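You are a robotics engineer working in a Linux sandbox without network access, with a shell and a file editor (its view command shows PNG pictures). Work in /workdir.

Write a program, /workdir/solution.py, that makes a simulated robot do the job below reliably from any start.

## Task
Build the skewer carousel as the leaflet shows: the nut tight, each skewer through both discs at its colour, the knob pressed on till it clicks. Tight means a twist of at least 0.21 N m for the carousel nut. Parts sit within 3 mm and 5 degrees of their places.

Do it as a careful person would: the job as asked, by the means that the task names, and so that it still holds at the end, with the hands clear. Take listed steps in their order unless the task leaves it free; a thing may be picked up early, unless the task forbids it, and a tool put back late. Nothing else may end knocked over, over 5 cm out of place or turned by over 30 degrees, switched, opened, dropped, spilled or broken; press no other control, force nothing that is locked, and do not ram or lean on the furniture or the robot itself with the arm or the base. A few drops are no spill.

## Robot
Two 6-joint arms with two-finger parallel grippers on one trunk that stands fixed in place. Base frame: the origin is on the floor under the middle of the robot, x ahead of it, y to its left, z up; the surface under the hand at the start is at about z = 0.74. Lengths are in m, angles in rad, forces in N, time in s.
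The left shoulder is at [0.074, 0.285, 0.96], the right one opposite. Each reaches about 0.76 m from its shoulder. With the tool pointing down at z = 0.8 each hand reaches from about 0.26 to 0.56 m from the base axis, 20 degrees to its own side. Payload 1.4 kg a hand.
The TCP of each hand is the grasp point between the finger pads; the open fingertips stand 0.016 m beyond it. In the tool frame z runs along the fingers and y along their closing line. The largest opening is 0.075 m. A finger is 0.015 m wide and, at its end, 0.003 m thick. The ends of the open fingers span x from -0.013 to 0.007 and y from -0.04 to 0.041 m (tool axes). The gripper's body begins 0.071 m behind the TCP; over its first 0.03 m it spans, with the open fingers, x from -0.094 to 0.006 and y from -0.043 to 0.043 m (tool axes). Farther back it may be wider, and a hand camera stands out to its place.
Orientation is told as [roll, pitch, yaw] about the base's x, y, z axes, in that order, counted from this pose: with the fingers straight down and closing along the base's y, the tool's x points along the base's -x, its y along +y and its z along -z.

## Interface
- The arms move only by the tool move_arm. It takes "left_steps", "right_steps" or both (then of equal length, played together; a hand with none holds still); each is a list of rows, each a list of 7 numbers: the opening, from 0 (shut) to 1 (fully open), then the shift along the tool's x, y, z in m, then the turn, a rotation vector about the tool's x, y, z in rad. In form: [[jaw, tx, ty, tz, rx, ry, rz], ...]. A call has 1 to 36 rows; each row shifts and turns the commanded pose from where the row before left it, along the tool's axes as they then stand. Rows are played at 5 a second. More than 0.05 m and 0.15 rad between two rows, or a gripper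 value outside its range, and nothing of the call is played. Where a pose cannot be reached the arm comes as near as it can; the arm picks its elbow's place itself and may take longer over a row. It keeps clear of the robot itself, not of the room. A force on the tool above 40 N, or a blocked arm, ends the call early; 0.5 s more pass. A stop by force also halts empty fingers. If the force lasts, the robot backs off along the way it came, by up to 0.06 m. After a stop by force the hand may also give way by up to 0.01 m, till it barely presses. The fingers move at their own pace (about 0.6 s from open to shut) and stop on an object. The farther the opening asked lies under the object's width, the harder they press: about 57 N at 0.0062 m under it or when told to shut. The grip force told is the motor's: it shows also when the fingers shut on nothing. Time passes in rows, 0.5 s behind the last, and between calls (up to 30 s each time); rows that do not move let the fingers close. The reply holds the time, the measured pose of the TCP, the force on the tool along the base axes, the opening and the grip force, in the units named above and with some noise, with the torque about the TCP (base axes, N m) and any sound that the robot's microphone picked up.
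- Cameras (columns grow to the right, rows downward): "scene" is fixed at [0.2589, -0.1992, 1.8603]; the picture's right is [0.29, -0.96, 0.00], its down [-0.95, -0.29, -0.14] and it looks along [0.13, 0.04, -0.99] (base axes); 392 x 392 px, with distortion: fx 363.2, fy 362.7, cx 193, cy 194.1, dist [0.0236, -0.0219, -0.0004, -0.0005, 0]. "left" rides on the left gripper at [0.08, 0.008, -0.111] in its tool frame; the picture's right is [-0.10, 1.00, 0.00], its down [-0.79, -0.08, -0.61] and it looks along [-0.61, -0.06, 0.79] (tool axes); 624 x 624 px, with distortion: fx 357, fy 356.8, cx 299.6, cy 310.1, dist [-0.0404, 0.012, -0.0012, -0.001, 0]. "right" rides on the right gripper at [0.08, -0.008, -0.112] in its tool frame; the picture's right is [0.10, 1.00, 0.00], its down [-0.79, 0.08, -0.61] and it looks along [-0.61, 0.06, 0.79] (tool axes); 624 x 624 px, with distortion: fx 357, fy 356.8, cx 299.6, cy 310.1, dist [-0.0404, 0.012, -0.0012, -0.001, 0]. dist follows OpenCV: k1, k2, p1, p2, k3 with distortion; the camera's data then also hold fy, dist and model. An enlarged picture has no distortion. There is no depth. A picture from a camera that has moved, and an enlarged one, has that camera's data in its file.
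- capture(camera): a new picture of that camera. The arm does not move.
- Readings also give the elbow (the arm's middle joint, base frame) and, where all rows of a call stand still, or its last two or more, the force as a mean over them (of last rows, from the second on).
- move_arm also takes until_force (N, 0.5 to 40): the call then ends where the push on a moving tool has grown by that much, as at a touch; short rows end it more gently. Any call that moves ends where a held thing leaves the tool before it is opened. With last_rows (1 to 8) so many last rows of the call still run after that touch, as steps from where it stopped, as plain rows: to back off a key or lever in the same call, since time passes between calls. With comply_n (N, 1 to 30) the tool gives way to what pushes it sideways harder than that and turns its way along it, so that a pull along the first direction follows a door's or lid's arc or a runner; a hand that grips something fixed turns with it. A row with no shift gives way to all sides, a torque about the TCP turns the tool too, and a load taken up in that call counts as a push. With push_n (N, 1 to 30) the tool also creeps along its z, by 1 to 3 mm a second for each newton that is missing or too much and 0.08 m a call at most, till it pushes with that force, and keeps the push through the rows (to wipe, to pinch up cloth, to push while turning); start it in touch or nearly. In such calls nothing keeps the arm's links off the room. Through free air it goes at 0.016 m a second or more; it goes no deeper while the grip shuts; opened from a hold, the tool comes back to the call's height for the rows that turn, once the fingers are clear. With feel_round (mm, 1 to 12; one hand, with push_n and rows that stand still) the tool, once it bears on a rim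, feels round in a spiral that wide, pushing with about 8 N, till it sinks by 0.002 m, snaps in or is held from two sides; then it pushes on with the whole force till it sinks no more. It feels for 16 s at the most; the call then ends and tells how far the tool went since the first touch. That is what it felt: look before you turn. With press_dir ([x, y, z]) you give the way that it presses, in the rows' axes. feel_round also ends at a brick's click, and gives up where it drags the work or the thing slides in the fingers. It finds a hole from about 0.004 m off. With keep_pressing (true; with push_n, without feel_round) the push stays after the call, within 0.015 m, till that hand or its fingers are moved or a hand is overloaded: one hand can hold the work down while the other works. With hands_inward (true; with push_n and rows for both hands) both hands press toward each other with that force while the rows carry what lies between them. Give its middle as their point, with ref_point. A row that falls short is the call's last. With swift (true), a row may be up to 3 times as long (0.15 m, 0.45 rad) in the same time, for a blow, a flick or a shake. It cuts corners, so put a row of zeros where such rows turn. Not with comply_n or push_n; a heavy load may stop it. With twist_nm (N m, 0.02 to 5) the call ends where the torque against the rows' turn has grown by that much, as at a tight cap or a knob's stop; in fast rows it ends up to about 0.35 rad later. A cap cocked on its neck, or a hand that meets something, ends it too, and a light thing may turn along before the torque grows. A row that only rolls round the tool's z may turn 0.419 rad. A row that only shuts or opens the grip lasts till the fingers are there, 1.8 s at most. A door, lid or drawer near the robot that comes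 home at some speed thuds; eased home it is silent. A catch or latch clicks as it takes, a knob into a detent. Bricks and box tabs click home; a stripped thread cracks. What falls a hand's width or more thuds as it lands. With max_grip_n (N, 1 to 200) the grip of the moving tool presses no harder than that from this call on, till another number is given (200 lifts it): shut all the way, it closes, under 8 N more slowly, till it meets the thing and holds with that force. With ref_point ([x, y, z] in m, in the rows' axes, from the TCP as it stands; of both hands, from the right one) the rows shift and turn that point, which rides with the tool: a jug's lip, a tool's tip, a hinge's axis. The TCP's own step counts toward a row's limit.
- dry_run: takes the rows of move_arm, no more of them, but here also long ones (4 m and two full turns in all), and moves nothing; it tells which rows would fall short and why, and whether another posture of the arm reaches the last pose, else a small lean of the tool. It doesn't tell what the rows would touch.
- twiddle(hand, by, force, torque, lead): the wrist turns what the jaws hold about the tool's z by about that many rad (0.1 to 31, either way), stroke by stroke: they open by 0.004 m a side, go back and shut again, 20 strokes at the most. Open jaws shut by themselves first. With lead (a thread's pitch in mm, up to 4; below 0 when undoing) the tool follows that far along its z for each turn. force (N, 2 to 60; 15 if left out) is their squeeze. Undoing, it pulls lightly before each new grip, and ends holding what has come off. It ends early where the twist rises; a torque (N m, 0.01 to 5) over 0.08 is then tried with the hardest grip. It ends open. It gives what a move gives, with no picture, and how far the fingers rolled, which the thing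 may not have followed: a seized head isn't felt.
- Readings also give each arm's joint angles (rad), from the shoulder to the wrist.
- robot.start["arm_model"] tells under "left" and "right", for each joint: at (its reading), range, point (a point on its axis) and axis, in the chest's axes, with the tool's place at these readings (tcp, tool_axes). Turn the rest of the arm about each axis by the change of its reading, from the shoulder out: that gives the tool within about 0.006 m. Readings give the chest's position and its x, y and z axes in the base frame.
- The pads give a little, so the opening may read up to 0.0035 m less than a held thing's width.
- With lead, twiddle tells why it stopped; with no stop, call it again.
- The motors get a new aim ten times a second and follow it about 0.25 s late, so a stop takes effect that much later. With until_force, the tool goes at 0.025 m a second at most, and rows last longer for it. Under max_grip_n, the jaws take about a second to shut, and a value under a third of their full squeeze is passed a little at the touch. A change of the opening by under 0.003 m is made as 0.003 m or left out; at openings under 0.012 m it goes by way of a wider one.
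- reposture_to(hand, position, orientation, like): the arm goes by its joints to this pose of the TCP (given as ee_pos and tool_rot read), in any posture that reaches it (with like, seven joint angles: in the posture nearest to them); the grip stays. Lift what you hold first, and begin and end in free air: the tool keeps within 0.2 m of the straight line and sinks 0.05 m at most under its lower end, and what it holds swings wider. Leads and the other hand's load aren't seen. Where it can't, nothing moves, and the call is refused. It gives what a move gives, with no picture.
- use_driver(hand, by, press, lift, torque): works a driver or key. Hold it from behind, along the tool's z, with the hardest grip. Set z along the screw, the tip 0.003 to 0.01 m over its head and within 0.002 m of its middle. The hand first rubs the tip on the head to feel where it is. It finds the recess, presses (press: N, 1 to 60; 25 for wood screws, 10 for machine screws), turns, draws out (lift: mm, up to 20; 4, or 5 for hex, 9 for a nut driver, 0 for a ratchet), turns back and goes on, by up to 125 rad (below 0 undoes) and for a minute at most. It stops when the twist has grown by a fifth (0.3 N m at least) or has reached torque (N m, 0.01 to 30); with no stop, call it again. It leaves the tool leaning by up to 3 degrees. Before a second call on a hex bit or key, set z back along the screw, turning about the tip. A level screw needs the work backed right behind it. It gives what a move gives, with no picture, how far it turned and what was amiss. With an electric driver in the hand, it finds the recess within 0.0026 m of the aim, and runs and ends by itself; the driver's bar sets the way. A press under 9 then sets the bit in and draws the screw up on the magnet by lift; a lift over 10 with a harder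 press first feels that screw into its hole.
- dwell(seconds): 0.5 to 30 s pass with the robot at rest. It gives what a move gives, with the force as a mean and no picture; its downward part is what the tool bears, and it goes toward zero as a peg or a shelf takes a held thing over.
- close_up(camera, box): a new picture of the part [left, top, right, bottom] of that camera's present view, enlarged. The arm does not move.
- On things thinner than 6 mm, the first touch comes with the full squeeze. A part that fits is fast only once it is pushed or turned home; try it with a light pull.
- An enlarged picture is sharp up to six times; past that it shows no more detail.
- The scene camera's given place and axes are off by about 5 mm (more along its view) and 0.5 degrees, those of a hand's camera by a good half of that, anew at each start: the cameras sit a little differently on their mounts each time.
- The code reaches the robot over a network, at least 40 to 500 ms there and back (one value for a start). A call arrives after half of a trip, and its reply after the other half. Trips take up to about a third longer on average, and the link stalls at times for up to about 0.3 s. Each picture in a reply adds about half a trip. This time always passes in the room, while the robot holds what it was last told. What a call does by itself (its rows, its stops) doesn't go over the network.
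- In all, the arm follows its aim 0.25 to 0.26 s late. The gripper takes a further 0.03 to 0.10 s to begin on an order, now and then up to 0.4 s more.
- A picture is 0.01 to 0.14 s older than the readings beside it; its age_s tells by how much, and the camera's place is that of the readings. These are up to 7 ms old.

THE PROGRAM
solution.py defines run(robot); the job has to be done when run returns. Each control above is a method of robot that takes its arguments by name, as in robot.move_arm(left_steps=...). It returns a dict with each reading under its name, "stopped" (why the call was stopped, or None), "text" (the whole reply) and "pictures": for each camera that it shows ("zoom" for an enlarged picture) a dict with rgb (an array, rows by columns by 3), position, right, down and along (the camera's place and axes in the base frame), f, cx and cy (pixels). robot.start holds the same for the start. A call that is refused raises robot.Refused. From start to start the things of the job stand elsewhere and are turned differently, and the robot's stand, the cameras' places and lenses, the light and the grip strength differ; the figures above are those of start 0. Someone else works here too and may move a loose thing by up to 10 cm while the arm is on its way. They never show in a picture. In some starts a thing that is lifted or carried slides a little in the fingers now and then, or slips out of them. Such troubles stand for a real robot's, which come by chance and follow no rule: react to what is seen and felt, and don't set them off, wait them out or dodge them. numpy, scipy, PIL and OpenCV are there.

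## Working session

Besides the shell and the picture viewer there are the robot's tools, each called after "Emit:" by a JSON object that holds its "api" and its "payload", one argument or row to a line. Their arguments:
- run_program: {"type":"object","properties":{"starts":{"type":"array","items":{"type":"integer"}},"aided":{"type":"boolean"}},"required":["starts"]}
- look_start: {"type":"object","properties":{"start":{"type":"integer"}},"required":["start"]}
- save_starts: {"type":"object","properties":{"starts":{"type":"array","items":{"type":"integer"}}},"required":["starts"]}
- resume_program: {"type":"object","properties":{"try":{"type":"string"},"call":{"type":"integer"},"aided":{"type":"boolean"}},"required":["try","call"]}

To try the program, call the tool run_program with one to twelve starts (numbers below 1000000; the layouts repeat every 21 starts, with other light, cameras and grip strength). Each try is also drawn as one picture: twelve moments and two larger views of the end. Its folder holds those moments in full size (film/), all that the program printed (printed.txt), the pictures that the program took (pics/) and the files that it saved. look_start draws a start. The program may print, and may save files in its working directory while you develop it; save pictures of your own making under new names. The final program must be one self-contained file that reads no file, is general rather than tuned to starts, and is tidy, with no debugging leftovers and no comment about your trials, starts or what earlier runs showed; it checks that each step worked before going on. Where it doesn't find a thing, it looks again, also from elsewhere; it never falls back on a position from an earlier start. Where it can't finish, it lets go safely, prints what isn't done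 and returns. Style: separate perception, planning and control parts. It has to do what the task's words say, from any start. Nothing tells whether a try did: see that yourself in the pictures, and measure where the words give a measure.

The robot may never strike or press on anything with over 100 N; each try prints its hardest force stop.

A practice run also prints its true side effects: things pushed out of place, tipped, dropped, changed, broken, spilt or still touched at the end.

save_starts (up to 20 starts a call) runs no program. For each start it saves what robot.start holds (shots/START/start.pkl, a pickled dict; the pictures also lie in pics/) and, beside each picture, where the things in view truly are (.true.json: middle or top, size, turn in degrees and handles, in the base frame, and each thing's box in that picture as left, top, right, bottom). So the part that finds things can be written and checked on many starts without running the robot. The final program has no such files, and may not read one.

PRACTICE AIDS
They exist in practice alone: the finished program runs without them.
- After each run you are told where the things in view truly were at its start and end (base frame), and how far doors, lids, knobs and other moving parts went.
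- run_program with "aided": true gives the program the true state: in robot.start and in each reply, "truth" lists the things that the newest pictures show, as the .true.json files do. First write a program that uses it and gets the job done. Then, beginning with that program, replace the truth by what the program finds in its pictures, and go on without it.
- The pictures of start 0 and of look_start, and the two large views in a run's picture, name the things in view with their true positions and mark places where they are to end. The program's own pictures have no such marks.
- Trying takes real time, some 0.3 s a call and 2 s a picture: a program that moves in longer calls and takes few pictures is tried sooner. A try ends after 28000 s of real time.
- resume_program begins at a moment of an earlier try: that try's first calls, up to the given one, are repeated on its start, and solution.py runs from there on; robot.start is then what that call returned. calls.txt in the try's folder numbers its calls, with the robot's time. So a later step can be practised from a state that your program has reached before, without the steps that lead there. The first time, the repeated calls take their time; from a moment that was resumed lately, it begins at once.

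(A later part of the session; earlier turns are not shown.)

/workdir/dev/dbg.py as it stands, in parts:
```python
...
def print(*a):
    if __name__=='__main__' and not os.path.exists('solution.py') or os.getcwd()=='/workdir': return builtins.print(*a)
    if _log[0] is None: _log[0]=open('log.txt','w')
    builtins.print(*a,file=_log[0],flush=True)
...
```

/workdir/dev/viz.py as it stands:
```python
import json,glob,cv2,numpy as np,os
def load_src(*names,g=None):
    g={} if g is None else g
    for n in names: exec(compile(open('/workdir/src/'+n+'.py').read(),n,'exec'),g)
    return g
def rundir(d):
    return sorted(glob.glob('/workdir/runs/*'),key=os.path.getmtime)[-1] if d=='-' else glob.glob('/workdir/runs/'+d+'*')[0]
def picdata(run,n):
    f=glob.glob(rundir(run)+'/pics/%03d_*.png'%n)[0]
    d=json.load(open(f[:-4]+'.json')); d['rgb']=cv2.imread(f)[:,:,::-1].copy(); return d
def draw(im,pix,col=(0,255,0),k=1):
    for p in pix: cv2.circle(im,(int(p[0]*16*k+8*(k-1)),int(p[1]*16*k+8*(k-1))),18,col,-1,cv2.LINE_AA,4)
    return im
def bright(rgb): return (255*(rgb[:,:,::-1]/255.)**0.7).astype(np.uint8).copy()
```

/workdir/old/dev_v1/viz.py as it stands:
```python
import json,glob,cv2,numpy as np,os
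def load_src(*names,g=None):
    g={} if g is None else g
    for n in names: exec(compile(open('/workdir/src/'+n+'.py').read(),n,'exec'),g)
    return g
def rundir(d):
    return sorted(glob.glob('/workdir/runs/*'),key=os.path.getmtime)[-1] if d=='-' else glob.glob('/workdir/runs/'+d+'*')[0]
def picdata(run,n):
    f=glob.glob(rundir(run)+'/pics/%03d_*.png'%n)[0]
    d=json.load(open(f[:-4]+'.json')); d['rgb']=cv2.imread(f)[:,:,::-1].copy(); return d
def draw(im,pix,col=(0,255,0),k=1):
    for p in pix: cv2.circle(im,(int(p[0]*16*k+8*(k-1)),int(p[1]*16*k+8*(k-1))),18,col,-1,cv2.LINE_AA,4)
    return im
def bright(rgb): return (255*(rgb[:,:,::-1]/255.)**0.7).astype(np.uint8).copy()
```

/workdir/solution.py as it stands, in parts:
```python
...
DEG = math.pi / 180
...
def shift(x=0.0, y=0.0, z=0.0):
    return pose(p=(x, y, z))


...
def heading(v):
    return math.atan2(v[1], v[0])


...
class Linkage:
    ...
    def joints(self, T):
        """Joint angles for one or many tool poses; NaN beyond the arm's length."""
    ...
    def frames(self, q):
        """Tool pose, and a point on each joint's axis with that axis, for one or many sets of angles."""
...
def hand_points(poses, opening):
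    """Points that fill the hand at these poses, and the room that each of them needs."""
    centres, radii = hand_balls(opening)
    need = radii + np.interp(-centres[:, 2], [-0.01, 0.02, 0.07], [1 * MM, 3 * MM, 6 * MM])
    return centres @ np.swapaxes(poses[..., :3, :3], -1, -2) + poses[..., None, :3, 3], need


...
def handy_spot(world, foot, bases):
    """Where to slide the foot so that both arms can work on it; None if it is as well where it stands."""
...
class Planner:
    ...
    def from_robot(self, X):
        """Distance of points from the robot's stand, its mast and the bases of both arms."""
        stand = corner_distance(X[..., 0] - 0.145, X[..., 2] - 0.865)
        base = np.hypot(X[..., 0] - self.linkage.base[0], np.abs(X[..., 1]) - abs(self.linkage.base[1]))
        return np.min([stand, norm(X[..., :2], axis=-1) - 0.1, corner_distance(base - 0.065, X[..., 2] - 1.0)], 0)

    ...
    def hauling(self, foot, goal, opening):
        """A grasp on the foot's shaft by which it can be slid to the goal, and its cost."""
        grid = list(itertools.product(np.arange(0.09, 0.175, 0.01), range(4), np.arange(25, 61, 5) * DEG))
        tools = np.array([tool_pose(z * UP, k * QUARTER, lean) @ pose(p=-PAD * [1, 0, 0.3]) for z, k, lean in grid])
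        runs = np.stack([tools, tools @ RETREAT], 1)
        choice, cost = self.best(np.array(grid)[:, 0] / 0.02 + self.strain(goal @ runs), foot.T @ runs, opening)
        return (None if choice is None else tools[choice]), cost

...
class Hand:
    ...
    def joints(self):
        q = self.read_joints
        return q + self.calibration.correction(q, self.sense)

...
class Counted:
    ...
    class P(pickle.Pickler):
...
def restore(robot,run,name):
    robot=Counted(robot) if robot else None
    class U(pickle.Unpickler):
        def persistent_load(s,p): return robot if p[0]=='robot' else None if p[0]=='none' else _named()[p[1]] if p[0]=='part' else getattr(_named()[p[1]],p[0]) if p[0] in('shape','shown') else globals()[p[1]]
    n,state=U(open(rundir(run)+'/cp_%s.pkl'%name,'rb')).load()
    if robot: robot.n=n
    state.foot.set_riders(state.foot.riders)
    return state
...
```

```bash
cd /workdir; grep -v "stops so far" runs/031_start0/log.txt | awk '/DONE 18/{f=1} f' | cut -c1-170 | head -120
```

```text
DONE 18 put green skewer 4 in call 800 t=605 real 1011
pick knob right direct cost 1.0 lean 35 at [ 658.6 -367.   733. ] tilt 2
    c801 r travel off [7.6 3.5 2.1] rot 0.8 F [-10.4   0.6  -0.2] Mz -0.05 gap 45.5
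  [179 c802 r] look knob 0.81 tilt 1.6 at [ 659.1 -366.2  744.7]
  [180 c804 r] look knob 0.78 tilt 1.0 at [ 658.4 -366.5  745.7]
    c807 r sink off [ 1.7  0.1 17.1] rot 0.3 F [-3.2 -0.1  0.2] Mz 0.03 gap 45.5 STOP
    c808 r sink off [-0.6 -0.4  3.5] rot 0.1 F [-1.5  0.8  2. ] Mz -0.02 gap 45.5
    c809 r sink off [-0.9 -0.3 -0.4] rot 0.1 F [ 0.6 -0.5  1.7] Mz -0.02 gap 45.5
    c812 r shut off [-0.3 -0.1 -2.1] rot 0.1 F [-0.2  0.6  0. ] Mz -0.02 gap 30.2
  [181 c814 r] load knob 0.84 tilt 0.4 at [ 657.4 -366.1  770.8] change [ 0.3  0.3 -0.3] [ 0.2 -1.7  0. ]
    c815 r travel off [ 2.2 -0.  -0.7] rot 0.7 F [3.7 3.  1.3] Mz 0.03 gap 30.2
  [182 c817 r] look foot 0.49 tilt 0.1 err [-7.6 -5.6 -0.3] yaw -0.8 true tilt 0
  [183 c818 r] load knob 0.83 tilt 0.4 at [359.6 -46.7 964. ] change [-0.3 -0.4  0.2] [-0.5  0.3 -0. ]
    c819 r sink off [-1.5 -1.  -0.2] rot 0.8 F [1.6 0.9 0.9] Mz 0.04 gap 30.2
    c820 r gate off [ 0.1  0.1 -0.4] rot 0.2 F [-0.1  0.2 -0.9] Mz 0.08 gap 30.2
    c821 r sink off [0.3 0.5 9. ] rot 0.5 F [ 0.5 -0.3  2.5] Mz 0.04 gap 30.2 STOP
    c822 r sink off [1.  0.6 8.7] rot 0.6 F [-0.8 -2.  -0.5] Mz 0.03 gap 30.2 STOP
BLOCKED at 188.5
  [184 c824 r] load knob 0.83 tilt 0.2 at [356.4 -44.7 947. ] change [-0. -0.  0.] [ 0.  0. -0.]
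    c825 r sink off [0.3 0.4 0. ] rot 0.2 F [-0.6 -0.4 -0.6] Mz 0.03 gap 30.2
    c825 r gate off [0.3 0.4 0. ] rot 0.2 F [-0.6 -0.4 -0.6] Mz 0.03 gap 30.2
    c826 r sink off [-1.2 -0.6  9.2] rot 0.3 F [-1.4 -0.7  0.1] Mz 0.01 gap 30.2 STOP
    c827 r sink off [-1.2 -0.5  9.1] rot 0.2 F [-1.1 -1.2  0.9] Mz 0.00 gap 30.2 STOP
BLOCKED at 188.9
  [185 c829 r] load knob 0.83 tilt 0.2 at [356.9 -45.2 946.5] change [-0. -0.  0.] [-0.  0.  0.]
    c830 r sink off [ 1.2  1.1 -0.3] rot 0.1 F [-0.6  0.  -0.7] Mz -0.02 gap 30.2
    c834 r gate off [ 0.  -0.   0.7] rot 0.1 F [-2.  -2.6 -0.4] Mz 0.02 gap 30.2
    c835 r sink off [-0.4 -0.2  9.2] rot 0.1 F [-3.3 -2.3 -1.7] Mz -0.03 gap 30.2 STOP
    c836 r sink off [-0.3 -0.2  9.2] rot 0.0 F [-0.7 -1.5  1.5] Mz 0.01 gap 30.2 STOP
BLOCKED at 189.0
  [186 c838 r] load knob 0.82 tilt 0.0 at [356.  -45.9 946.2] change [-0. -0. -0.] [-0. -0.  0.]
    c839 r sink off [0.3 0.  1. ] rot 0.2 F [-1.4 -2.5 -2. ] Mz 0.01 gap 30.2
    c840 r gate off [0.4 0.3 0. ] rot 0.1 F [-0.1  0.   0.9] Mz 0.03 gap 30.2
    c841 r sink off [-0.5 -0.4  9.3] rot 0.1 F [ 0.4 -0.1  1.1] Mz -0.02 gap 30.2 STOP
    c842 r sink off [-0.1 -0.3  9.3] rot 0.1 F [-1.4 -1.6  1.3] Mz 0.00 gap 30.2 STOP
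BLOCKED at 189.1
  [187 c844 r] load knob 0.83 tilt 0.0 at [357.4 -43.5 946.3] change [ 0.  0. -0.] [-0. -0. -0.]
    c845 r sink off [-0.2  0.3  0.1] rot 0.5 F [1.2 2.2 0.7] Mz -0.01 gap 30.2
    c845 r gate off [-0.2  0.3  0.1] rot 0.5 F [1.2 2.2 0.7] Mz -0.01 gap 30.2
    c846 r sink off [-0.8 -2.   9.1] rot 0.7 F [-2.4  0.4  1.1] Mz -0.06 gap 30.2 STOP
    c847 r sink off [-1.  -1.9  9. ] rot 0.6 F [-2.2 -1.2 -0.5] Mz 0.00 gap 30.2 STOP
BLOCKED at 188.8
  [188 c849 r] load knob 0.83 tilt 0.2 at [357.4 -45.3 945.2] change [ 0.  0. -0.] [ 0. -0. -0.]
    c850 r sink off [ 1.  -0.6 -0.1] rot 0.3 F [ 1.8 -0.2 -2.1] Mz 0.00 gap 30.2
    c851 r gate off [-0.2  0.3 -0.4] rot 0.5 F [ 3.3  1.5 -1.3] Mz 0.02 gap 30.2
    c852 r sink off [-1.  -0.2  9.2] rot 0.3 F [-1.9 -1.2 -0.8] Mz -0.02 gap 30.2 STOP
    c853 r sink off [-0.5  0.3  9.3] rot 0.1 F [-1.5 -0.1  0.9] Mz 0.00 gap 30.2 STOP
BLOCKED at 189.1
  [189 c855 r] load knob 0.83 tilt 0.2 at [355.  -44.  945.9] change [-0. -0.  0.] [-0.  0.  0.]
    c856 r sink off [ 0.1  0.  -0.2] rot 0.4 F [-0.4  0.6 -1.6] Mz -0.03 gap 30.2
    c856 r gate off [ 0.1  0.  -0.2] rot 0.4 F [-0.4  0.6 -1.6] Mz -0.03 gap 30.2
    c857 r sink off [-1.2 -1.   9.4] rot 0.3 F [-0.9 -2.3 -1.2] Mz 0.04 gap 30.2 STOP
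    c858 r sink off [-1.  -1.1  9.2] rot 0.1 F [-1.3  0.1  1.4] Mz -0.03 gap 30.2 STOP
BLOCKED at 189.0
  [190 c860 r] load knob 0.83 tilt 0.1 at [357.2 -46.5 947.3] change [ 0.  0. -0.] [ 0. -0. -0.]
    c861 r sink off [ 0.  -0.5  0.4] rot 0.1 F [-2.7 -2.4 -2.7] Mz -0.02 gap 30.2
    c861 r gate off [ 0.  -0.5  0.4] rot 0.1 F [-2.7 -2.4 -2.7] Mz -0.02 gap 30.2
    c862 r sink off [ 0.  -0.5  1.1] rot 0.3 F [-1.1  0.   4. ] Mz -0.02 gap 30.2
    c863 r sink off [ 0.1 -0.3  3.9] rot 0.0 F [-1.2 -1.5  1.6] Mz -0.02 gap 30.2 STOP
release at 180.9 planned 177.0 seat 177.0
    c864 r press off [ 0.   0.  -0.4] rot 0.1 F [-1.3 -1.5  7.5] Mz 0.04 gap 30.2
    c865 r press off [ 0.2 -0.  -1.1] rot 0.2 F [-2.  -1.7 11.2] Mz -0.02 gap 30.2
    c866 r press off [ 0.2 -0.1 -2. ] rot 0.3 F [-4.1 -4.  14.5] Mz 0.03 gap 30.2
   HEARD snap at call 867 t=1429
    c867 r press off [-0.3 -0.  -3.3] rot 0.1 F [-6.4 -7.8 18.6] Mz 0.07 gap 30.2
    c868 r press off [-0.6  0.2 -3.8] rot 0.1 F [-5.6 -6.2 21.8] Mz 0.04 gap 30.2
    c869 r press off [-1.2  0.1 -5.9] rot 0.3 F [-6.3 -5.9 22.6] Mz 0.03 gap 30.2
    c870 r press off [-0.5 -0.4 -8. ] rot 0.3 F [-8.1 -8.2 26.9] Mz 0.00 gap 30.2
    c871 r press off [-0.7 -0.4 -8.6] rot 0.2 F [-8.8 -8.  28.5] Mz 0.05 gap 30.2
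    c872 r press off [-0.7 -0.4 -9.8] rot 0.2 F [-13.7 -14.3  32.7] Mz 0.00 gap 30.2
    c873 r press off [-0.3  0.  -3.1] rot 0.9 F [-6.8 -7.2 14.4] Mz 0.00 gap 30.2 STOP
Trouble at "press the knob on": the knob does not click
   at call 873 press < install < attempt
   HEARD pop at call 876 t=1439
    c877 r travel off [-0.8 -0.  -8.1] rot 0.7 F [-2.2 -1.5 -2.3] Mz 0.00 gap 30.2
  [191 c879 r] look foot 0.48 tilt 0.2 err [-6.5 -6.5 -0.5] yaw -0.9 true tilt 0
  [192 c880 r] load knob 0.85 tilt 1.7 at [358.1 -45.9 956. ] change [ 2.3  0.5 -0.1] [ 1.5 -1.7  0.1]
    c881 r sink off [0.2 0.4 0.8] rot 0.1 F [-2.5 -2.8 -1.3] Mz -0.01 gap 30.2
    c882 r gate off [-0.3 -0.2 -0.3] rot 0.1 F [ 1.3 -0.6  1.4] Mz 0.02 gap 30.2
    c883 r sink off [-1.2 -1.   9.8] rot 0.3 F [-1.6 -0.9 -0.4] Mz -0.01 gap 30.2 STOP
    c884 r sink off [-0.9 -0.8  9.8] rot 0.2 F [-2.1 -2.2 -0.8] Mz -0.01 gap 30.2 STOP
BLOCKED at 189.6
  [193 c886 r] load knob 0.82 tilt 0.2 at [357.8 -45.6 946.3] change [ 0.  0. -0.] [-0.  -0.1 -0. ]
    c887 r sink off [1.2 0.9 0.2] rot 0.1 F [-0.7 -0.1 -1.9] Mz 0.01 gap 30.2
    c888 r gate off [-0.2 -0.2 -0.5] rot 0.1 F [3.2 2.  0.6] Mz -0.02 gap 30.2
    c889 r sink off [-2.1 -1.6  9.5] rot 0.4 F [-1.1 -0.8 -1.3] Mz 0.01 gap 30.2 STOP
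    c890 r sink off [-2.2 -2.   9.6] rot 0.4 F [0.9 0.7 1.5] Mz 0.01 gap 30.2 STOP
BLOCKED at 189.4
  [194 c892 r] load knob 0.81 tilt 0.1 at [357.8 -46.  944.7] change [ 0.  0. -0.] [ 0. -0. -0.]
    c893 r sink off [ 1.3  1.1 -0.7] rot 0.2 F [ 0.7  1.7 -2. ] Mz -0.01 gap 30.2
    c894 r sink off [-0.2 -0.6  0.2] rot 0.1 F [-0.2  1.  -2.8] Mz -0.01 gap 30.2
    c894 r gate off [-0.2 -0.6  0.2] rot 0.1 F [-0.2  1.  -2.8] Mz -0.01 gap 30.2
    c895 r sink off [-1.5 -1.7  9.5] rot 0.1 F [0.  0.5 0.4] Mz -0.03 gap 30.2 STOP
    c896 r sink off [-1.5 -1.6  9.4] rot 0.1 F [-1.5 -0.2  1.1] Mz -0.03 gap 30.2 STOP
BLOCKED at 189.2
  [195 c898 r] load knob 0.82 tilt 0.1 at [357.5 -46.6 946.3] change [ 0.  0. -0.] [-0. -0. -0.]
    c899 r sink off [1.  0.2 0.1] rot 0.2 F [-2.8 -1.2 -0.8] Mz 0.03 gap 30.2
    c900 r gate off [ 0.3  0.2 -0.3] rot 0.1 F [-0.3 -0.8  0. ] Mz -0.02 gap 30.2
    c901 r sink off [-0.3 -0.1  1.8] rot 0.1 F [-2.6 -1.9 -1.6] Mz 0.01 gap 30.2 STOP
    c902 r sink off [-0.5  0.2  1.8] rot 0.1 F [0.3 0.  1.7] Mz -0.01 gap 30.2 STOP
    c903 r sink off [-0.8  0.7  4.3] rot 0.2 F [2.1 0.1 3.4] Mz 0.02 gap 30.2 STOP
release at 181.3 planned 177.0 seat 177.0
    c904 r press off [-0.  -0.1 -0.3] rot 0.2 F [ 0.6 -0.8  6.8] Mz -0.04 gap 30.2
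    c905 r press off [ 0.1  0.1 -1.2] rot 0.2 F [-1.1 -2.4  9.5] Mz 0.04 gap 30.2
    c906 r press off [ 0.1 -0.3 -1.9] rot 0.3 F [-2.5 -3.8 13.8] Mz 0.03 gap 30.2
   HEARD snap at call 907 t=1470
    c907 r press off [-0.3 -0.3 -3. ] rot 0.1 F [-5.6 -7.8 16.5] Mz 0.10 gap 30.2
    c908 r press off [-0.3 -0.2 -4. ] rot 0.1 F [-5.3 -6.5 22.2] Mz 0.05 gap 30.2
    c909 r press off [-0.5 -0.4 -5.8] rot 0.2 F [-5.8 -7.  22.7] Mz 0.04 gap 30.2
    c910 r press off [-0.7 -0.6 -7.9] rot 0.1 F [-4.1 -7.8 23.2] Mz 0.03 gap 30.2
    c911 r press off [-0.7 -0.6 -9.2] rot 0.1 F [-7.9 -9.6 29.7] Mz 0.03 gap 30.2
    c912 r press off [ -0.9  -0.7 -10.4] rot 0.2 F [-12.5 -13.6  32.4] Mz 0.03 gap 30.2
    c913 r press off [-0.3 -0.3 -3.5] rot 0.7 F [-5.5 -5.5 16. ] Mz -0.01 gap 30.2 STOP
Trouble at "press the knob on": the knob does not click
   at call 913 press < install < attempt
STOPPED
```

```bash
cd /workdir; ls runs/031_start0 runs/031_start0/film; tail -5 runs/031_start0/printed.txt; tail -8 runs/031_start0/calls.txt; python3 - <<'E'
import json,glob
for f in sorted(glob.glob('shots/0/pics/*.true.json'))[:1]:
    for t in json.load(open(f)): print(t)
E
```

```text
runs/031_start0:
calls.txt
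cp_1.pkl
cp_10.pkl
cp_11.pkl
cp_12.pkl
cp_13.pkl
cp_14.pkl
cp_15.pkl
cp_16.pkl
cp_17.pkl
cp_18.pkl
cp_2.pkl
cp_3.pkl
cp_4.pkl
cp_5.pkl
cp_6.pkl
cp_7.pkl
cp_8.pkl
cp_9.pkl
dbg
film
film.png
glances.pkl
keep
log.txt
pics
printed.txt
solution.py

runs/031_start0/film:
00_0s.png
01_40s.png
02_88s.png
03_156s.png
04_243s.png
05_359s.png
06_497s.png
07_681s.png
08_942s.png
09_1106s.png
10_1301s.png
11_1477s.png
steps done 18 fails 3 calls 913 real 1138
906 1469.0 s move_arm
907 1470.0 s move_arm
908 1471.0 s move_arm
909 1472.1 s move_arm
910 1473.1 s move_arm
911 1474.3 s move_arm
912 1475.6 s move_arm
913 1477.0 s move_arm
time_s
things
```

```bash
cd /workdir; python3 - <<'E'
import json,glob
for f in sorted(glob.glob('shots/0/pics/*.true.json'))[:1]:
    for t in json.load(open(f))['things']: print(t)
E
cat runs/031_start0/printed.txt | head -30; ls runs/031_start0/pics | tail -5
```

```text
{'name': 'carousel foot', 'centre': [0.462, -0.052, 0.835], 'size': [0.188, 0.188, 0.19], 'yaw': -88.0, 'tilt': 0, 'foot_top_z': [0.74, 0.93], 'box': [172, 242, 325, 447]}
{'name': 'drip pan', 'centre': [0.411, -0.295, 0.758], 'size': [0.166, 0.166, 0.02], 'yaw': 16.0, 'tilt': 0, 'foot_top_z': [0.748, 0.768], 'box': [-31, 233, 112, 350]}
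{'name': 'short spacer', 'centre': [0.496, 0.338, 0.756], 'size': [0.03, 0.03, 0.016], 'yaw': -105.0, 'tilt': 0, 'foot_top_z': [0.748, 0.764], 'box': [546, 307, 579, 334]}
{'name': 'silver skewer disc', 'centre': [0.564, 0.169, 0.758], 'size': [0.14, 0.14, 0.02], 'yaw': -86.0, 'tilt': 0, 'foot_top_z': [0.748, 0.768], 'box': [368, 332, 404, 395]}
{'name': 'long spacer', 'centre': [0.619, 0.296, 0.778], 'size': [0.028, 0.028, 0.06], 'yaw': -16.0, 'tilt': 0, 'foot_top_z': [0.748, 0.808]}
{'name': 'black skewer disc', 'centre': [0.393, 0.171, 0.758], 'size': [0.14, 0.14, 0.02], 'yaw': 16.0, 'tilt': 0, 'foot_top_z': [0.748, 0.768], 'box': [375, 189, 507, 303]}
{'name': 'brass collar', 'centre': [0.315, 0.294, 0.755], 'size': [0.036, 0.036, 0.014], 'yaw': 178.0, 'tilt': 0, 'foot_top_z': [0.748, 0.762], 'box': [560, 154, 610, 197]}
{'name': 'red skewer', 'centre': [0.338, -0.435, 0.809], 'size': [0.015, 0.015, 0.122], 'yaw': -87.0, 'tilt': 1, 'foot_top_z': [0.748, 0.87]}
{'name': 'green skewer', 'centre': [0.41, -0.432, 0.809], 'size': [0.015, 0.015, 0.122], 'yaw': -87.0, 'tilt': 1, 'foot_top_z': [0.748, 0.87]}
{'name': 'red skewer', 'centre': [0.374, -0.434, 0.809], 'size': [0.015, 0.015, 0.122], 'yaw': -87.0, 'tilt': 1, 'foot_top_z': [0.748, 0.87]}
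{'name': 'green skewer', 'centre': [0.517, -0.427, 0.809], 'size': [0.015, 0.015, 0.122], 'yaw': -87.0, 'tilt': 1, 'foot_top_z': [0.748, 0.87], 'box': [-30, 375, -18, 390]}
{'name': 'red skewer', 'centre': [0.446, -0.43, 0.809], 'size': [0.015, 0.015, 0.122], 'yaw': -87.0, 'tilt': 1, 'foot_top_z': [0.748, 0.87]}
{'name': 'green skewer', 'centre': [0.553, -0.425, 0.809], 'size': [0.015, 0.015, 0.122], 'yaw': -87.0, 'tilt': 1, 'foot_top_z': [0.748, 0.87], 'box': [-20, 392, -1, 417]}
{'name': 'red skewer', 'centre': [0.481, -0.429, 0.809], 'size': [0.015, 0.015, 0.122], 'yaw': -87.0, 'tilt': 1, 'foot_top_z': [0.748, 0.87]}
{'name': 'green skewer', 'centre': [0.589, -0.424, 0.809], 'size': [0.015, 0.015, 0.122], 'yaw': -87.0, 'tilt': 1, 'foot_top_z': [0.748, 0.87], 'box': [-19, 408, 15, 462]}
{'name': 'carousel nut', 'centre': [0.55, -0.273, 0.755], 'size': [0.03, 0.03, 0.015], 'yaw': 122.0, 'tilt': 0, 'foot_top_z': [0.748, 0.763], 'box': [93, 364, 109, 377]}
steps done 18 fails 3 calls 913 real 1138
942_zoom.png
948_zoom.json
948_zoom.png
954_zoom.json
954_zoom.png
```

View /workdir/runs/031_start0/film.png

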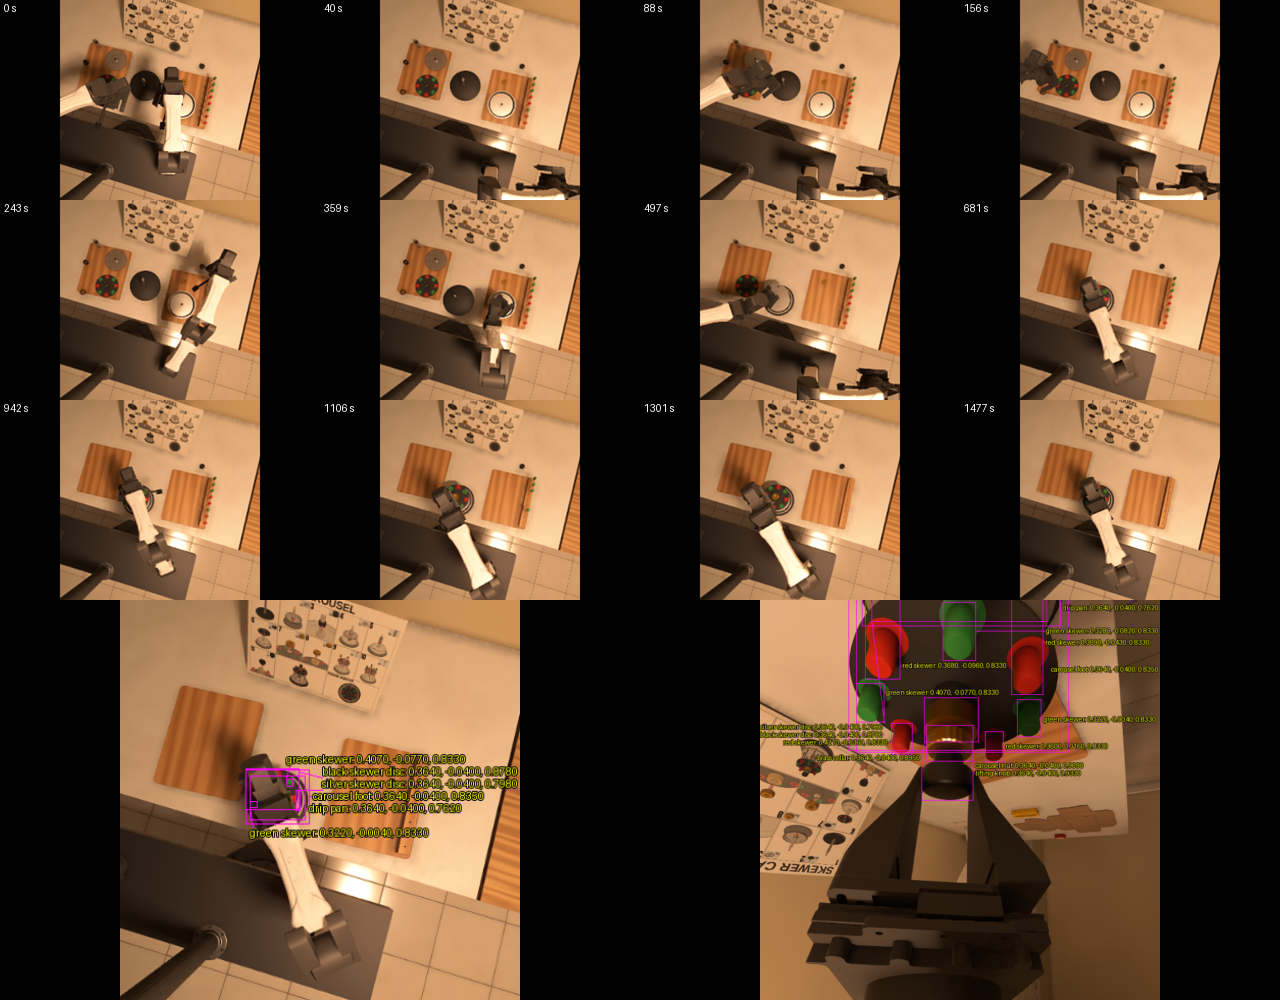

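```bash
cd /workdir; grep -v "stops so far" runs/031_start0/log.txt | awk '/DONE 1 /{f=1} f' | cut -c1-230 | head -32; grep -h "Trouble\|TEXT" runs/031_start*/log.txt | grep -v "stops so far" | cut -c1-260 | head -20; grep -h "stops so far" runs/031_start0/log.txt | tail -2 | cut -c1-400
```

```text
DONE 1 find the parts call 119 t=319 real 195
haul right [455.5 -61.9] [355.5 -41.9]
    c120 r travel off [-0.4 -0.3  1.3] rot 0.7 F [1.  1.2 0.4] Mz 0.04 gap 40.0
  [60 c121 r] look foot 0.82 tilt 1.0 err [-6.9 -8.5  2.3] yaw -0.2 true tilt 0
    c126 r haul off [ 6.8 -3.5  0.9] rot 2.0 F [14.1  1.9  0.6] Mz -0.01 gap 13.9
    c127 r haul off [ 0.2 -2.2  0.4] rot 1.4 F [10.   0.1 -3.9] Mz -0.10 gap 13.9
    c128 r haul off [-1.1 -0.2  0.4] rot 0.4 F [10.3  1.3 -0.8] Mz -0.13 gap 13.9
   TEXT call 131 right hand out of reach, approached as far as the arm can: row 4 (row 4: the arm would meet the robot's body; short by 0.011 m and 0.0 rad)
Trouble at "put the drip pan on": out of reach
   at call 131 glide < leave < haul < fetch_foot < install < attempt
pick drip pan right direct cost 0.5 lean 50 at [ 396.  -304.2  747.3] tilt 1
    c135 r travel off [-0.6 -0.5  2.3] rot 0.3 F [0.2 0.9 2.1] Mz -0.04 gap 45.9
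  [61 c136 r] look drip pan 0.76 tilt 1.0 err [-14.   -9.3   0.1] yaw -0.9 true tilt 0
  [62 c138 r] look drip pan 0.66 tilt 1.0 err [-14.5  -8.9  -0.9] yaw -0.8 true tilt 0
    c140 r sink off [ 0.4  0.2 -1. ] rot 0.2 F [0.2 0.7 1.9] Mz -0.03 gap 45.9
    c142 r shut off [ 0.7  0.1 -0.3] rot 0.1 F [-0.2 -0.8 -0.3] Mz 0.05 gap 31.3
  [63 c144 r] load drip pan 0.66 tilt 2.2 err [-13.2  -8.6  -0. ] yaw -0.8 true tilt 1 change [ 0.9 -1.  -0.8] [ 0.  0. -0.]
    c145 r travel off [-4.2 -3.9 -4.6] rot 2.1 F [ 1.2 -0.1 -2.6] Mz -0.02 gap 31.3
  [64 c147 r] look foot 0.75 tilt 0.2 err [-5.3 -6.5  3.2] yaw -1.6 true tilt 0
  [65 c148 r] load drip pan 0.70 tilt 2.1 err [-5.2 -5.4  0.8] yaw -1.0 true tilt 2 change [ 0.1  0.2 -0.2] [ 0. -0. -0.]
    c149 r sink off [-0.7  0.8  0.7] rot 0.4 F [0.8 0.2 0.4] Mz 0.02 gap 31.3
    c153 r gate off [-0.2  0.7  0.6] rot 0.2 F [-1.3 -1.  -3.3] Mz -0.01 gap 31.3
    c154 r sink off [ 0.2  0.2 -0.1] rot 0.1 F [-0.2 -0.5 -0.6] Mz 0.04 gap 31.3
    c155 r sink off [-0.3 -0.3 -0.2] rot 0.2 F [ 0.2 -0.5 -0.1] Mz 0.01 gap 31.3
    c155 r gate off [-0.3 -0.3 -0.2] rot 0.2 F [ 0.2 -0.5 -0.1] Mz 0.01 gap 31.3
    c156 r sink off [1.9 1.4 3.4] rot 1.0 F [-0.2  0.9 -0.3] Mz 0.04 gap 31.3
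    c157 r sink off [2.  1.2 1.7] rot 0.7 F [ 0.   0.  -0.8] Mz 0.00 gap 31.3
    c158 r sink off [1.9 1.2 1.7] rot 0.7 F [-0.5 -0.1 -1.6] Mz -0.03 gap 31.3
    c159 r sink off [ 2.2  1.2 69.8] rot 0.3 F [ 3.8  4.1 -9.9] Mz 0.07 gap 31.3 STOP
    c160 r sink off [1.8 1.1 5. ] rot 0.7 F [-0.4  1.   1.8] Mz 0.00 gap 31.3
    c161 r sink off [1.6 1.2 2.1] rot 0.7 F [1.1 1.4 1.1] Mz 0.03 gap 31.3
    c162 r sink off [1.2 1.4 1.9] rot 0.6 F [ 1.3  1.8 -0.8] Mz 0.07 gap 31.3
   TEXT call 131 right hand out of reach, approached as far as the arm can: row 4 (row 4: the arm would meet the robot's body; short by 0.011 m and 0.0 rad)
Trouble at "put the drip pan on": out of reach
Trouble at "press the knob on": the knob does not click
Trouble at "press the knob on": the knob does not click
Trouble at "press the knob on": the knob does not click
Trouble at "press the knob on": the knob does not click
Trouble at "press the knob on": the knob does not click
   TEXT call 912 stops so far: 1, the hardest at 42 N
   TEXT call 913 stops so far: 2, the hardest at 44 N | stopped in row 3 (right hand): the force on the tool passed its limit at 44 N (the readings are from after the stop); the commanded pose is now the measured one
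```

```bash
cd /workdir; grep -v "stops so far" runs/031_start3/log.txt | awk '/DONE 10 /{f=1} f' | grep "pick\|look foot\|load\|slid\|gate\|BLOCKED\|release\|rider" | cut -c1-150 | head -90
```

```text
pick red skewer right direct cost 0.0 lean 30 at [ 373.5 -375.2  746. ] tilt 1
  [125 c528 r] load red skewer 0.71 tilt 1.8 err [-6.5 -7.2 -1. ] yaw 3.7 true tilt 1 change [-2.  -0.   0.6] [-0.1  0.8 -0. ]
  [126 c531 r] look foot 0.82 tilt 0.2 err [ 1.  -7.1 -0.2] yaw -2.8 true tilt 0
  [127 c533 r] load red skewer 0.84 tilt 0.7 err [ 2.5 -6.7 -0.1] yaw -41.9 true tilt 1 change [-0.4  0.  -0.2] [-0.1  0.3  0. ]
    c536 r gate off [-0.   0.3 -0.4] rot 0.1 F [3.  2.7 1.3] Mz 0.00 gap 13.4
    c542 r gate off [-0.3  0.2 -0. ] rot 0.2 F [ 1.2 -0.1 -0.1] Mz 0.02 gap 13.4
release at 33.0 planned 32.4 seat 32.4
  [128 c548 r] look foot 0.74 tilt 0.3 err [ 0.6 -7.8 -0.4] yaw -2.9 true tilt 0
  [129 c549 r] rider red skewer 0.62 tilt 0.6 err [ 1.8 -7.4 -0.3] yaw -41.9 true tilt 0 change [ 0.6 -0.1 -0.3] [ 0.1 -0.4 -0. ]
pick red skewer right direct cost 0.0 lean 30 at [ 337.6 -372.2  745.8] tilt 1
  [132 c559 r] load red skewer 0.78 tilt 1.8 err [-7.  -6.9 -1.1] yaw 3.5 true tilt 1 change [-1.6  0.5  1.3] [ 0.2  0.8 -0. ]
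  [133 c562 r] look foot 0.79 tilt 0.1 err [ 0.5 -6.6 -1.5] yaw -2.8 true tilt 0
  [134 c564 r] load red skewer 0.69 tilt 0.8 err [ 0.9 -6.1 -1.1] yaw -41.1 true tilt 1 change [ 0.3 -0.2 -0.2] [-0.2 -0.  -0. ]
    c569 r gate off [1.  0.7 1.1] rot 0.3 F [2.2 1.4 0.7] Mz 0.00 gap 13.6
    c573 r gate off [ 0.5 -0.3 -0.1] rot 0.1 F [-3.6 -1.9 -0.4] Mz 0.01 gap 13.6
release at 33.2 planned 32.4 seat 32.4
  [135 c579 r] look foot 0.75 tilt 0.2 err [ 0.3 -7.  -0.5] yaw -2.8 true tilt 0
  [136 c580 r] rider red skewer 0.56 tilt 1.1 err [ 0.8 -6.5  0.5] yaw -41.8 true tilt 0 change [0.5 0.  0.3] [ 0.7 -0.5 -0. ]
pick red skewer right direct cost 0.1 lean 30 at [ 445.4 -379.7  745.8] tilt 1
  [139 c590 r] load red skewer 0.69 tilt 1.7 err [-5.3 -9.5 -1. ] yaw 3.7 true tilt 1 change [ 0.2 -0.4  1.1] [-0.3 -0.2  0. ]
  [140 c594 r] look foot 0.71 tilt 0.1 err [ 1.1 -5.9  0.1] yaw -2.7 true tilt 0
  [141 c596 r] load red skewer 0.59 tilt 1.1 err [ 2.6 -5.5 -0.1] yaw 18.9 true tilt 1 change [-0.7 -0.8  0. ] [-0.3  0.4 -0. ]
    c601 r gate off [ 0.6 -0.1  0.1] rot 0.3 F [-0.4 -0.8 -2. ] Mz 0.04 gap 13.6
    c606 r gate off [-0.9 -0.2  0.5] rot 0.2 F [1.3 1.1 1.4] Mz 0.01 gap 13.6
release at 31.7 planned 32.4 seat 32.4
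  [142 c612 r] look foot 0.68 tilt 0.1 err [ 1.3 -6.4  0.4] yaw -2.8 true tilt 0
  [143 c613 r] rider red skewer 0.59 tilt 0.7 err [ 2.4 -5.2  0.4] yaw 18.2 true tilt 0 change [ 0.6  0.5 -0.4] [ 0.3 -0.   0. ]
pick red skewer right direct cost 0.0 lean 30 at [ 481.6 -382.6  745.7] tilt 1
  [146 c623 r] load red skewer 0.70 tilt 2.0 err [-6.8 -8.9 -0.3] yaw 3.4 true tilt 1 change [-1.7  0.5  0.4] [0.2 0.7 0. ]
  [147 c626 r] look foot 0.76 tilt 0.3 err [ 1.1 -6.1 -0.7] yaw -2.8 true tilt 0
  [148 c628 r] load red skewer 0.62 tilt 0.9 err [ 1.5 -5.6  0.2] yaw 33.3 true tilt 1 change [ 0.2 -0.2  0. ] [-0.  -0.1  0. ]
    c632 r gate off [ 0.2  0.1 -0.4] rot 0.1 F [1.5 1.6 1.1] Mz -0.02 gap 13.4
    c635 r gate off [-0.6 -0.2 -0.1] rot 0.2 F [-0.8 -0.1  0.8] Mz 0.01 gap 13.4
release at 32.7 planned 32.4 seat 32.4
  [149 c641 r] look foot 0.69 tilt 0.1 err [ 0.8 -6.2  0.1] yaw -2.8 true tilt 0
  [150 c642 r] rider red skewer 0.51 tilt 0.2 err [ 1.4 -6.   0.6] yaw 33.2 true tilt 0 change [ 0.4  0.2 -0.1] [0.6 0.1 0. ]
pick green skewer right direct cost 0.0 lean 30 at [ 409.5 -377.   745.8] tilt 1
  [153 c653 r] load green skewer 0.76 tilt 1.9 err [-6.2 -8.9 -1. ] yaw 2.7 true tilt 1 change [-1.7  0.9  0.9] [ 0.4  0.6 -0. ]
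  [154 c656 r] look foot 0.71 tilt 0.2 err [ 0.5 -7.1 -1.2] yaw -2.9 true tilt 0
  [155 c658 r] load green skewer 0.75 tilt 0.8 err [ 0.8 -7.  -0.6] yaw -42.1 true tilt 1 change [ 0.2 -0.1 -0.1] [-0.1 -0.  -0. ]
    c661 r gate off [ 0.1 -0.2  0.2] rot 0.1 F [0.9 1.1 1.4] Mz -0.01 gap 13.4
    c666 r gate off [-0.3  0.  -0.7] rot 0.1 F [1.  1.  0.2] Mz -0.02 gap 13.4
release at 32.1 planned 32.4 seat 32.4
  [156 c672 r] look foot 0.65 tilt 0.3 err [ 0.  -7.4 -0.8] yaw -2.8 true tilt 0
  [157 c673 r] rider green skewer 0.64 tilt 0.8 err [ 0.4 -7.1 -0.3] yaw -41.8 true tilt 0 change [ 0.6 -0.4 -0.1] [ 0.4 -0.3 -0. ]
pick green skewer right direct cost 0.0 lean 30 at [ 518.  -384.2  745.6] tilt 1
  [160 c683 r] load green skewer 0.73 tilt 2.2 err [-5.9 -9.6 -0.5] yaw 3.5 true tilt 2 change [-2.1  0.2  0.8] [-0.   0.8  0. ]
  [161 c686 r] look foot 0.67 tilt 0.2 err [ 1.8 -7.  -0.9] yaw -3.0 true tilt 0
  [162 c688 r] load green skewer 0.79 tilt 0.8 err [ 3.  -7.2 -0.6] yaw -42.1 true tilt 1 change [ 0.1  0.1 -0.1] [0.  0.1 0. ]
    c693 r gate off [0.1 0.5 0.7] rot 0.3 F [-2.3 -2.9 -3.4] Mz 0.01 gap 13.6
    c699 r gate off [-0.1  0.3 -0.2] rot 0.3 F [-3.1 -3.8 -1.9] Mz -0.01 gap 13.6
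release at 32.7 planned 32.4 seat 32.4
  [163 c705 r] look foot 0.56 tilt 0.3 err [ 0.4 -6.4  0.3] yaw -3.0 true tilt 0
  [164 c706 r] rider green skewer 0.50 tilt 1.0 err [ 1.1 -6.9  0.8] yaw -42.0 true tilt 0 change [ 0.1 -0.1  0.3] [0.3 0.2 0. ]
pick green skewer right direct cost 0.0 lean 30 at [ 590.  -390.4  746.3] tilt 2
  [167 c716 r] load green skewer 0.80 tilt 1.8 err [ -4.6 -10.8   0.1] yaw 3.4 true tilt 1 change [-0.2 -0.2  2.1] [-0.1  0.2 -0. ]
  [168 c719 r] look foot 0.72 tilt 0.3 err [ 0.7 -7.1 -0.7] yaw -3.0 true tilt 0
  [169 c721 r] load green skewer 0.66 tilt 0.6 err [ 1.4 -5.9 -0.4] yaw -42.1 true tilt 1 change [-0.7 -0.6  0.3] [-0.1  0.1  0. ]
    c727 r gate off [0.8 0.1 1.5] rot 0.3 F [-0.2  0.4  0.4] Mz 0.02 gap 13.4
BLOCKED at 131.8
  [170 c732 r] load green skewer 0.64 tilt 1.3 err [ 1.4 -6.3  0. ] yaw -42.9 true tilt 1 change [-1.7 -1.2  0. ] [-0.6  0.9  0. ]
    c736 r gate off [ 0.1  0.3 -0.3] rot 0.0 F [2.8 1.3 0.6] Mz 0.00 gap 13.6
    c739 r gate off [-0.2 -0.1 -0.8] rot 0.3 F [-1.7  0.1  0.5] Mz -0.04 gap 13.6
release at 32.1 planned 32.4 seat 32.4
  [171 c745 r] look foot 0.63 tilt 0.2 err [ 0.4 -6.  -0.2] yaw -3.0 true tilt 0
  [172 c746 r] rider green skewer 0.57 tilt 0.8 err [-0.8 -5.6  1. ] yaw -43.0 true tilt 0 change [0.2 0.3 0.7] [ 0.9 -0.2 -0. ]
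pick green skewer right direct cost 0.1 lean 30 at [ 553.6 -387.6  746.3] tilt 2
  [175 c762 r] load green skewer 0.81 tilt 2.1 err [ -6.2 -10.7  -0.5] yaw 3.8 true tilt 1 change [-1.6 -0.   1.2] [-0.1  0.7 -0. ]
  [176 c765 r] look foot 0.65 tilt 0.3 err [ 0.6 -5.8  0.1] yaw -2.8 true tilt 0
  [177 c767 r] load green skewer 0.69 tilt 0.8 err [ 2.5 -4.8 -0.1] yaw 33.8 true tilt 0 change [ 0.   0.1 -0.2] [-0.1  0.1  0. ]
    c772 r gate off [-0.3 -0.2 -0.1] rot 0.2 F [2.1 2.3 0.5] Mz -0.01 gap 13.4
    c779 r gate off [-0.4 -0.7 -0.8] rot 0.2 F [ 0.6  0.8 -0.8] Mz 0.00 gap 13.4
release at 33.8 planned 32.4 seat 32.4
  [178 c785 r] look foot 0.59 tilt 0.2 err [ 1.  -6.5  0.4] yaw -3.0 true tilt 0
  [179 c786 r] rider green skewer 0.53 tilt 0.8 err [ 1.9 -5.9  0.1] yaw 33.1 true tilt 0 change [-0.   0.1 -0.8] [-0.3 -0.1 -0. ]
pick knob right HANDOVER cost 0.2 lean -135 at [ 679.4 -309.9  761.3] tilt 180
  [182 c797 r] load knob 0.70 tilt 179.0 at [ 679.4 -307.4  782.3] change [-1.3 -0.2 -1.7] [-0.3 -0.2 -0. ]
  [183 c800 r] load knob 0.67 tilt 90.3 at [ 386.3   55.6 1018.2] change [ 0. -0.  0.] [0.2 0.  0. ]
  [186 c815 l] load knob 0.78 tilt 91.2 at [ 384.    56.2 1014.6] change [-0.3 -1.3 -0.9] [0.6 0.4 0. ]
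  [187 c818 l] look foot 0.51 tilt 0.2 err [-0.9 -7.2 -1.4] yaw -3.3 true tilt 0
  [188 c819 l] load knob 0.87 tilt 0.4 at [390.9  -9.8 962.3] change [ 0.3 -0.3 -0.3] [0.2 0.  0. ]
    c822 l gate off [ 0.5 -0.   0.1] rot 0.2 F [ 2.5 -1.8  1.1] Mz 0.03 gap 30.4
release at 182.0 planned 177.0 seat 177.0
  [189 c845 l] look foot 0.52 tilt 0.3 err [-0.6 -6.6 -1. ] yaw -3.2 true tilt 0
  [190 c846 l] load knob 0.83 tilt 0.2 at [390.1  -8.2 955.6] change [ 0.1 -0.1  0.2] [-0.7 -0.5  0. ]
    c850 l gate off [ 0.   0.1 -0.7] rot 0.2 F [ 1.1 -1.3  0. ] Mz 0.01 gap 30.2
release at 181.9 planned 177.0 seat 177.0
  [191 c873 l] look foot 0.54 tilt 0.2 err [-0.1 -7.  -0.8] yaw -3.2 true tilt 0
  [192 c874 l] load knob 0.82 tilt 0.4 at [389.3  -8.7 955.2] change [ 0.1 -0.   0.2] [-0.3 -0.6  0. ]
    c878 l gate off [ 0.  -0.1 -0.7] rot 0.2 F [ 1.5 -1.6 -0.7] Mz 0.00 gap 30.2
```

```bash
cd /workdir; cat dev/dry2.py; cat > dev/x6.py <<'E'
import sys; sys.path.insert(0,'/workdir'); sys.path.insert(0,'/workdir/dev')
from solution import *
job=restore(None,'031_start0',1)
w=job.world; foot=job.foot
goal=handy_spot(w,foot,np.array([h.linkage.base for h in job.hands]))
h=job.hands[1]
g,c=h.planner.hauling(foot,goal,0.04)
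print(c, g[:3,3]*1000, math.atan2(-g[2,0],-g[2,2])/DEG, heading((goal@g)[:3,2])/DEG)
for d in (0,0.02,0.034,0.045):
    T=goal@g@shift(z=-d); q=h.linkage.joints(T); _,P,_=h.linkage.frames(q)
    X,need=hand_points(T,0.04)
    np.set_printoptions(precision=3)
    print(d,q,T[:3,3],'room',(h.planner.from_robot(X)-need).min()); print(P[1:5])
E
python3 dev/x6.py
```

```text
from viz import *; import pickle,re
load_src('a_geometry','b_arm','c_fit','d_parts',g=globals())
np.set_printoptions(precision=0,suppress=True,linewidth=200)
D=pickle.load(open(rundir('019')+'/dry.pkl','rb')); k=Linkage(pickle.load(open('/workdir/shots/3/start.pkl','rb')),'right')
print(k.base)
bad=np.array(['every row' not in t for _,_,t in D]); T=np.array([d[0] for d in D]); Q=np.array([d[1] for d in D])
c,r=hand_balls(0.05); X=c@T[:,:3,:3].transpose(0,2,1)+T[:,None,:3,3]
_,J,_=k.frames(Q)
def cd(a,b): return corner_distance(a,b)
plat=(cd(X[...,0]-0.13,X[...,2]-0.85)-r).min(1)
col=(cd(norm(X[...,:2]-k.base[:2],axis=-1)-0.06,X[...,2]-1.0)-r).min(1)
trunk=(norm(X[...,:2],axis=-1)-0.05-r).min(1)
for i in np.where(bad)[0]: print('plat %4.0f col %4.0f trunk %4.0f'%(plat[i]*1000,col[i]*1000,trunk[i]*1000),'wr',J[i,4]*1000,'q',Q[i]/DEG,D[i][2][-90:].replace('\n',' '))
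print(np.sort(plat[~bad])[:20]*1000); print(np.sort(col[~bad])[:20]*1000); print(np.sort(trunk[~bad])[:20]*1000)
4.846768957083273 [-1.6  0.  93.5] 55.0 1.5009064005523156
0 [ 0.948  0.31   2.357 -0.237 -0.711 -0.648] [ 0.354 -0.042  0.834] room 0.03516976472270655
[[ 0.072 -0.284  0.96 ]
 [ 0.118 -0.218  1.212]
 [ 0.215 -0.084  1.021]
 [ 0.243 -0.045  0.965]]
0.02 [ 0.991  0.243  2.376 -0.161 -0.739 -0.692] [ 0.338 -0.042  0.845] room 0.018792344682306
[[ 0.071 -0.283  0.96 ]
 [ 0.106 -0.23   1.216]
 [ 0.201 -0.084  1.034]
 [ 0.227 -0.045  0.976]]
0.034 [ 1.023  0.198  2.385 -0.101 -0.758 -0.725] [ 0.326 -0.043  0.853] room 0.007328150654025582
[[ 0.07  -0.283  0.96 ]
 [ 0.097 -0.239  1.219]
 [ 0.192 -0.084  1.043]
 [ 0.215 -0.046  0.984]]
0.045 [ 1.049  0.164  2.389 -0.051 -0.774 -0.754] [ 0.317 -0.043  0.859] room -0.0016794303681946857
[[ 0.07  -0.283  0.96 ]
 [ 0.091 -0.245  1.221]
 [ 0.184 -0.084  1.05 ]
 [ 0.206 -0.046  0.991]]
```

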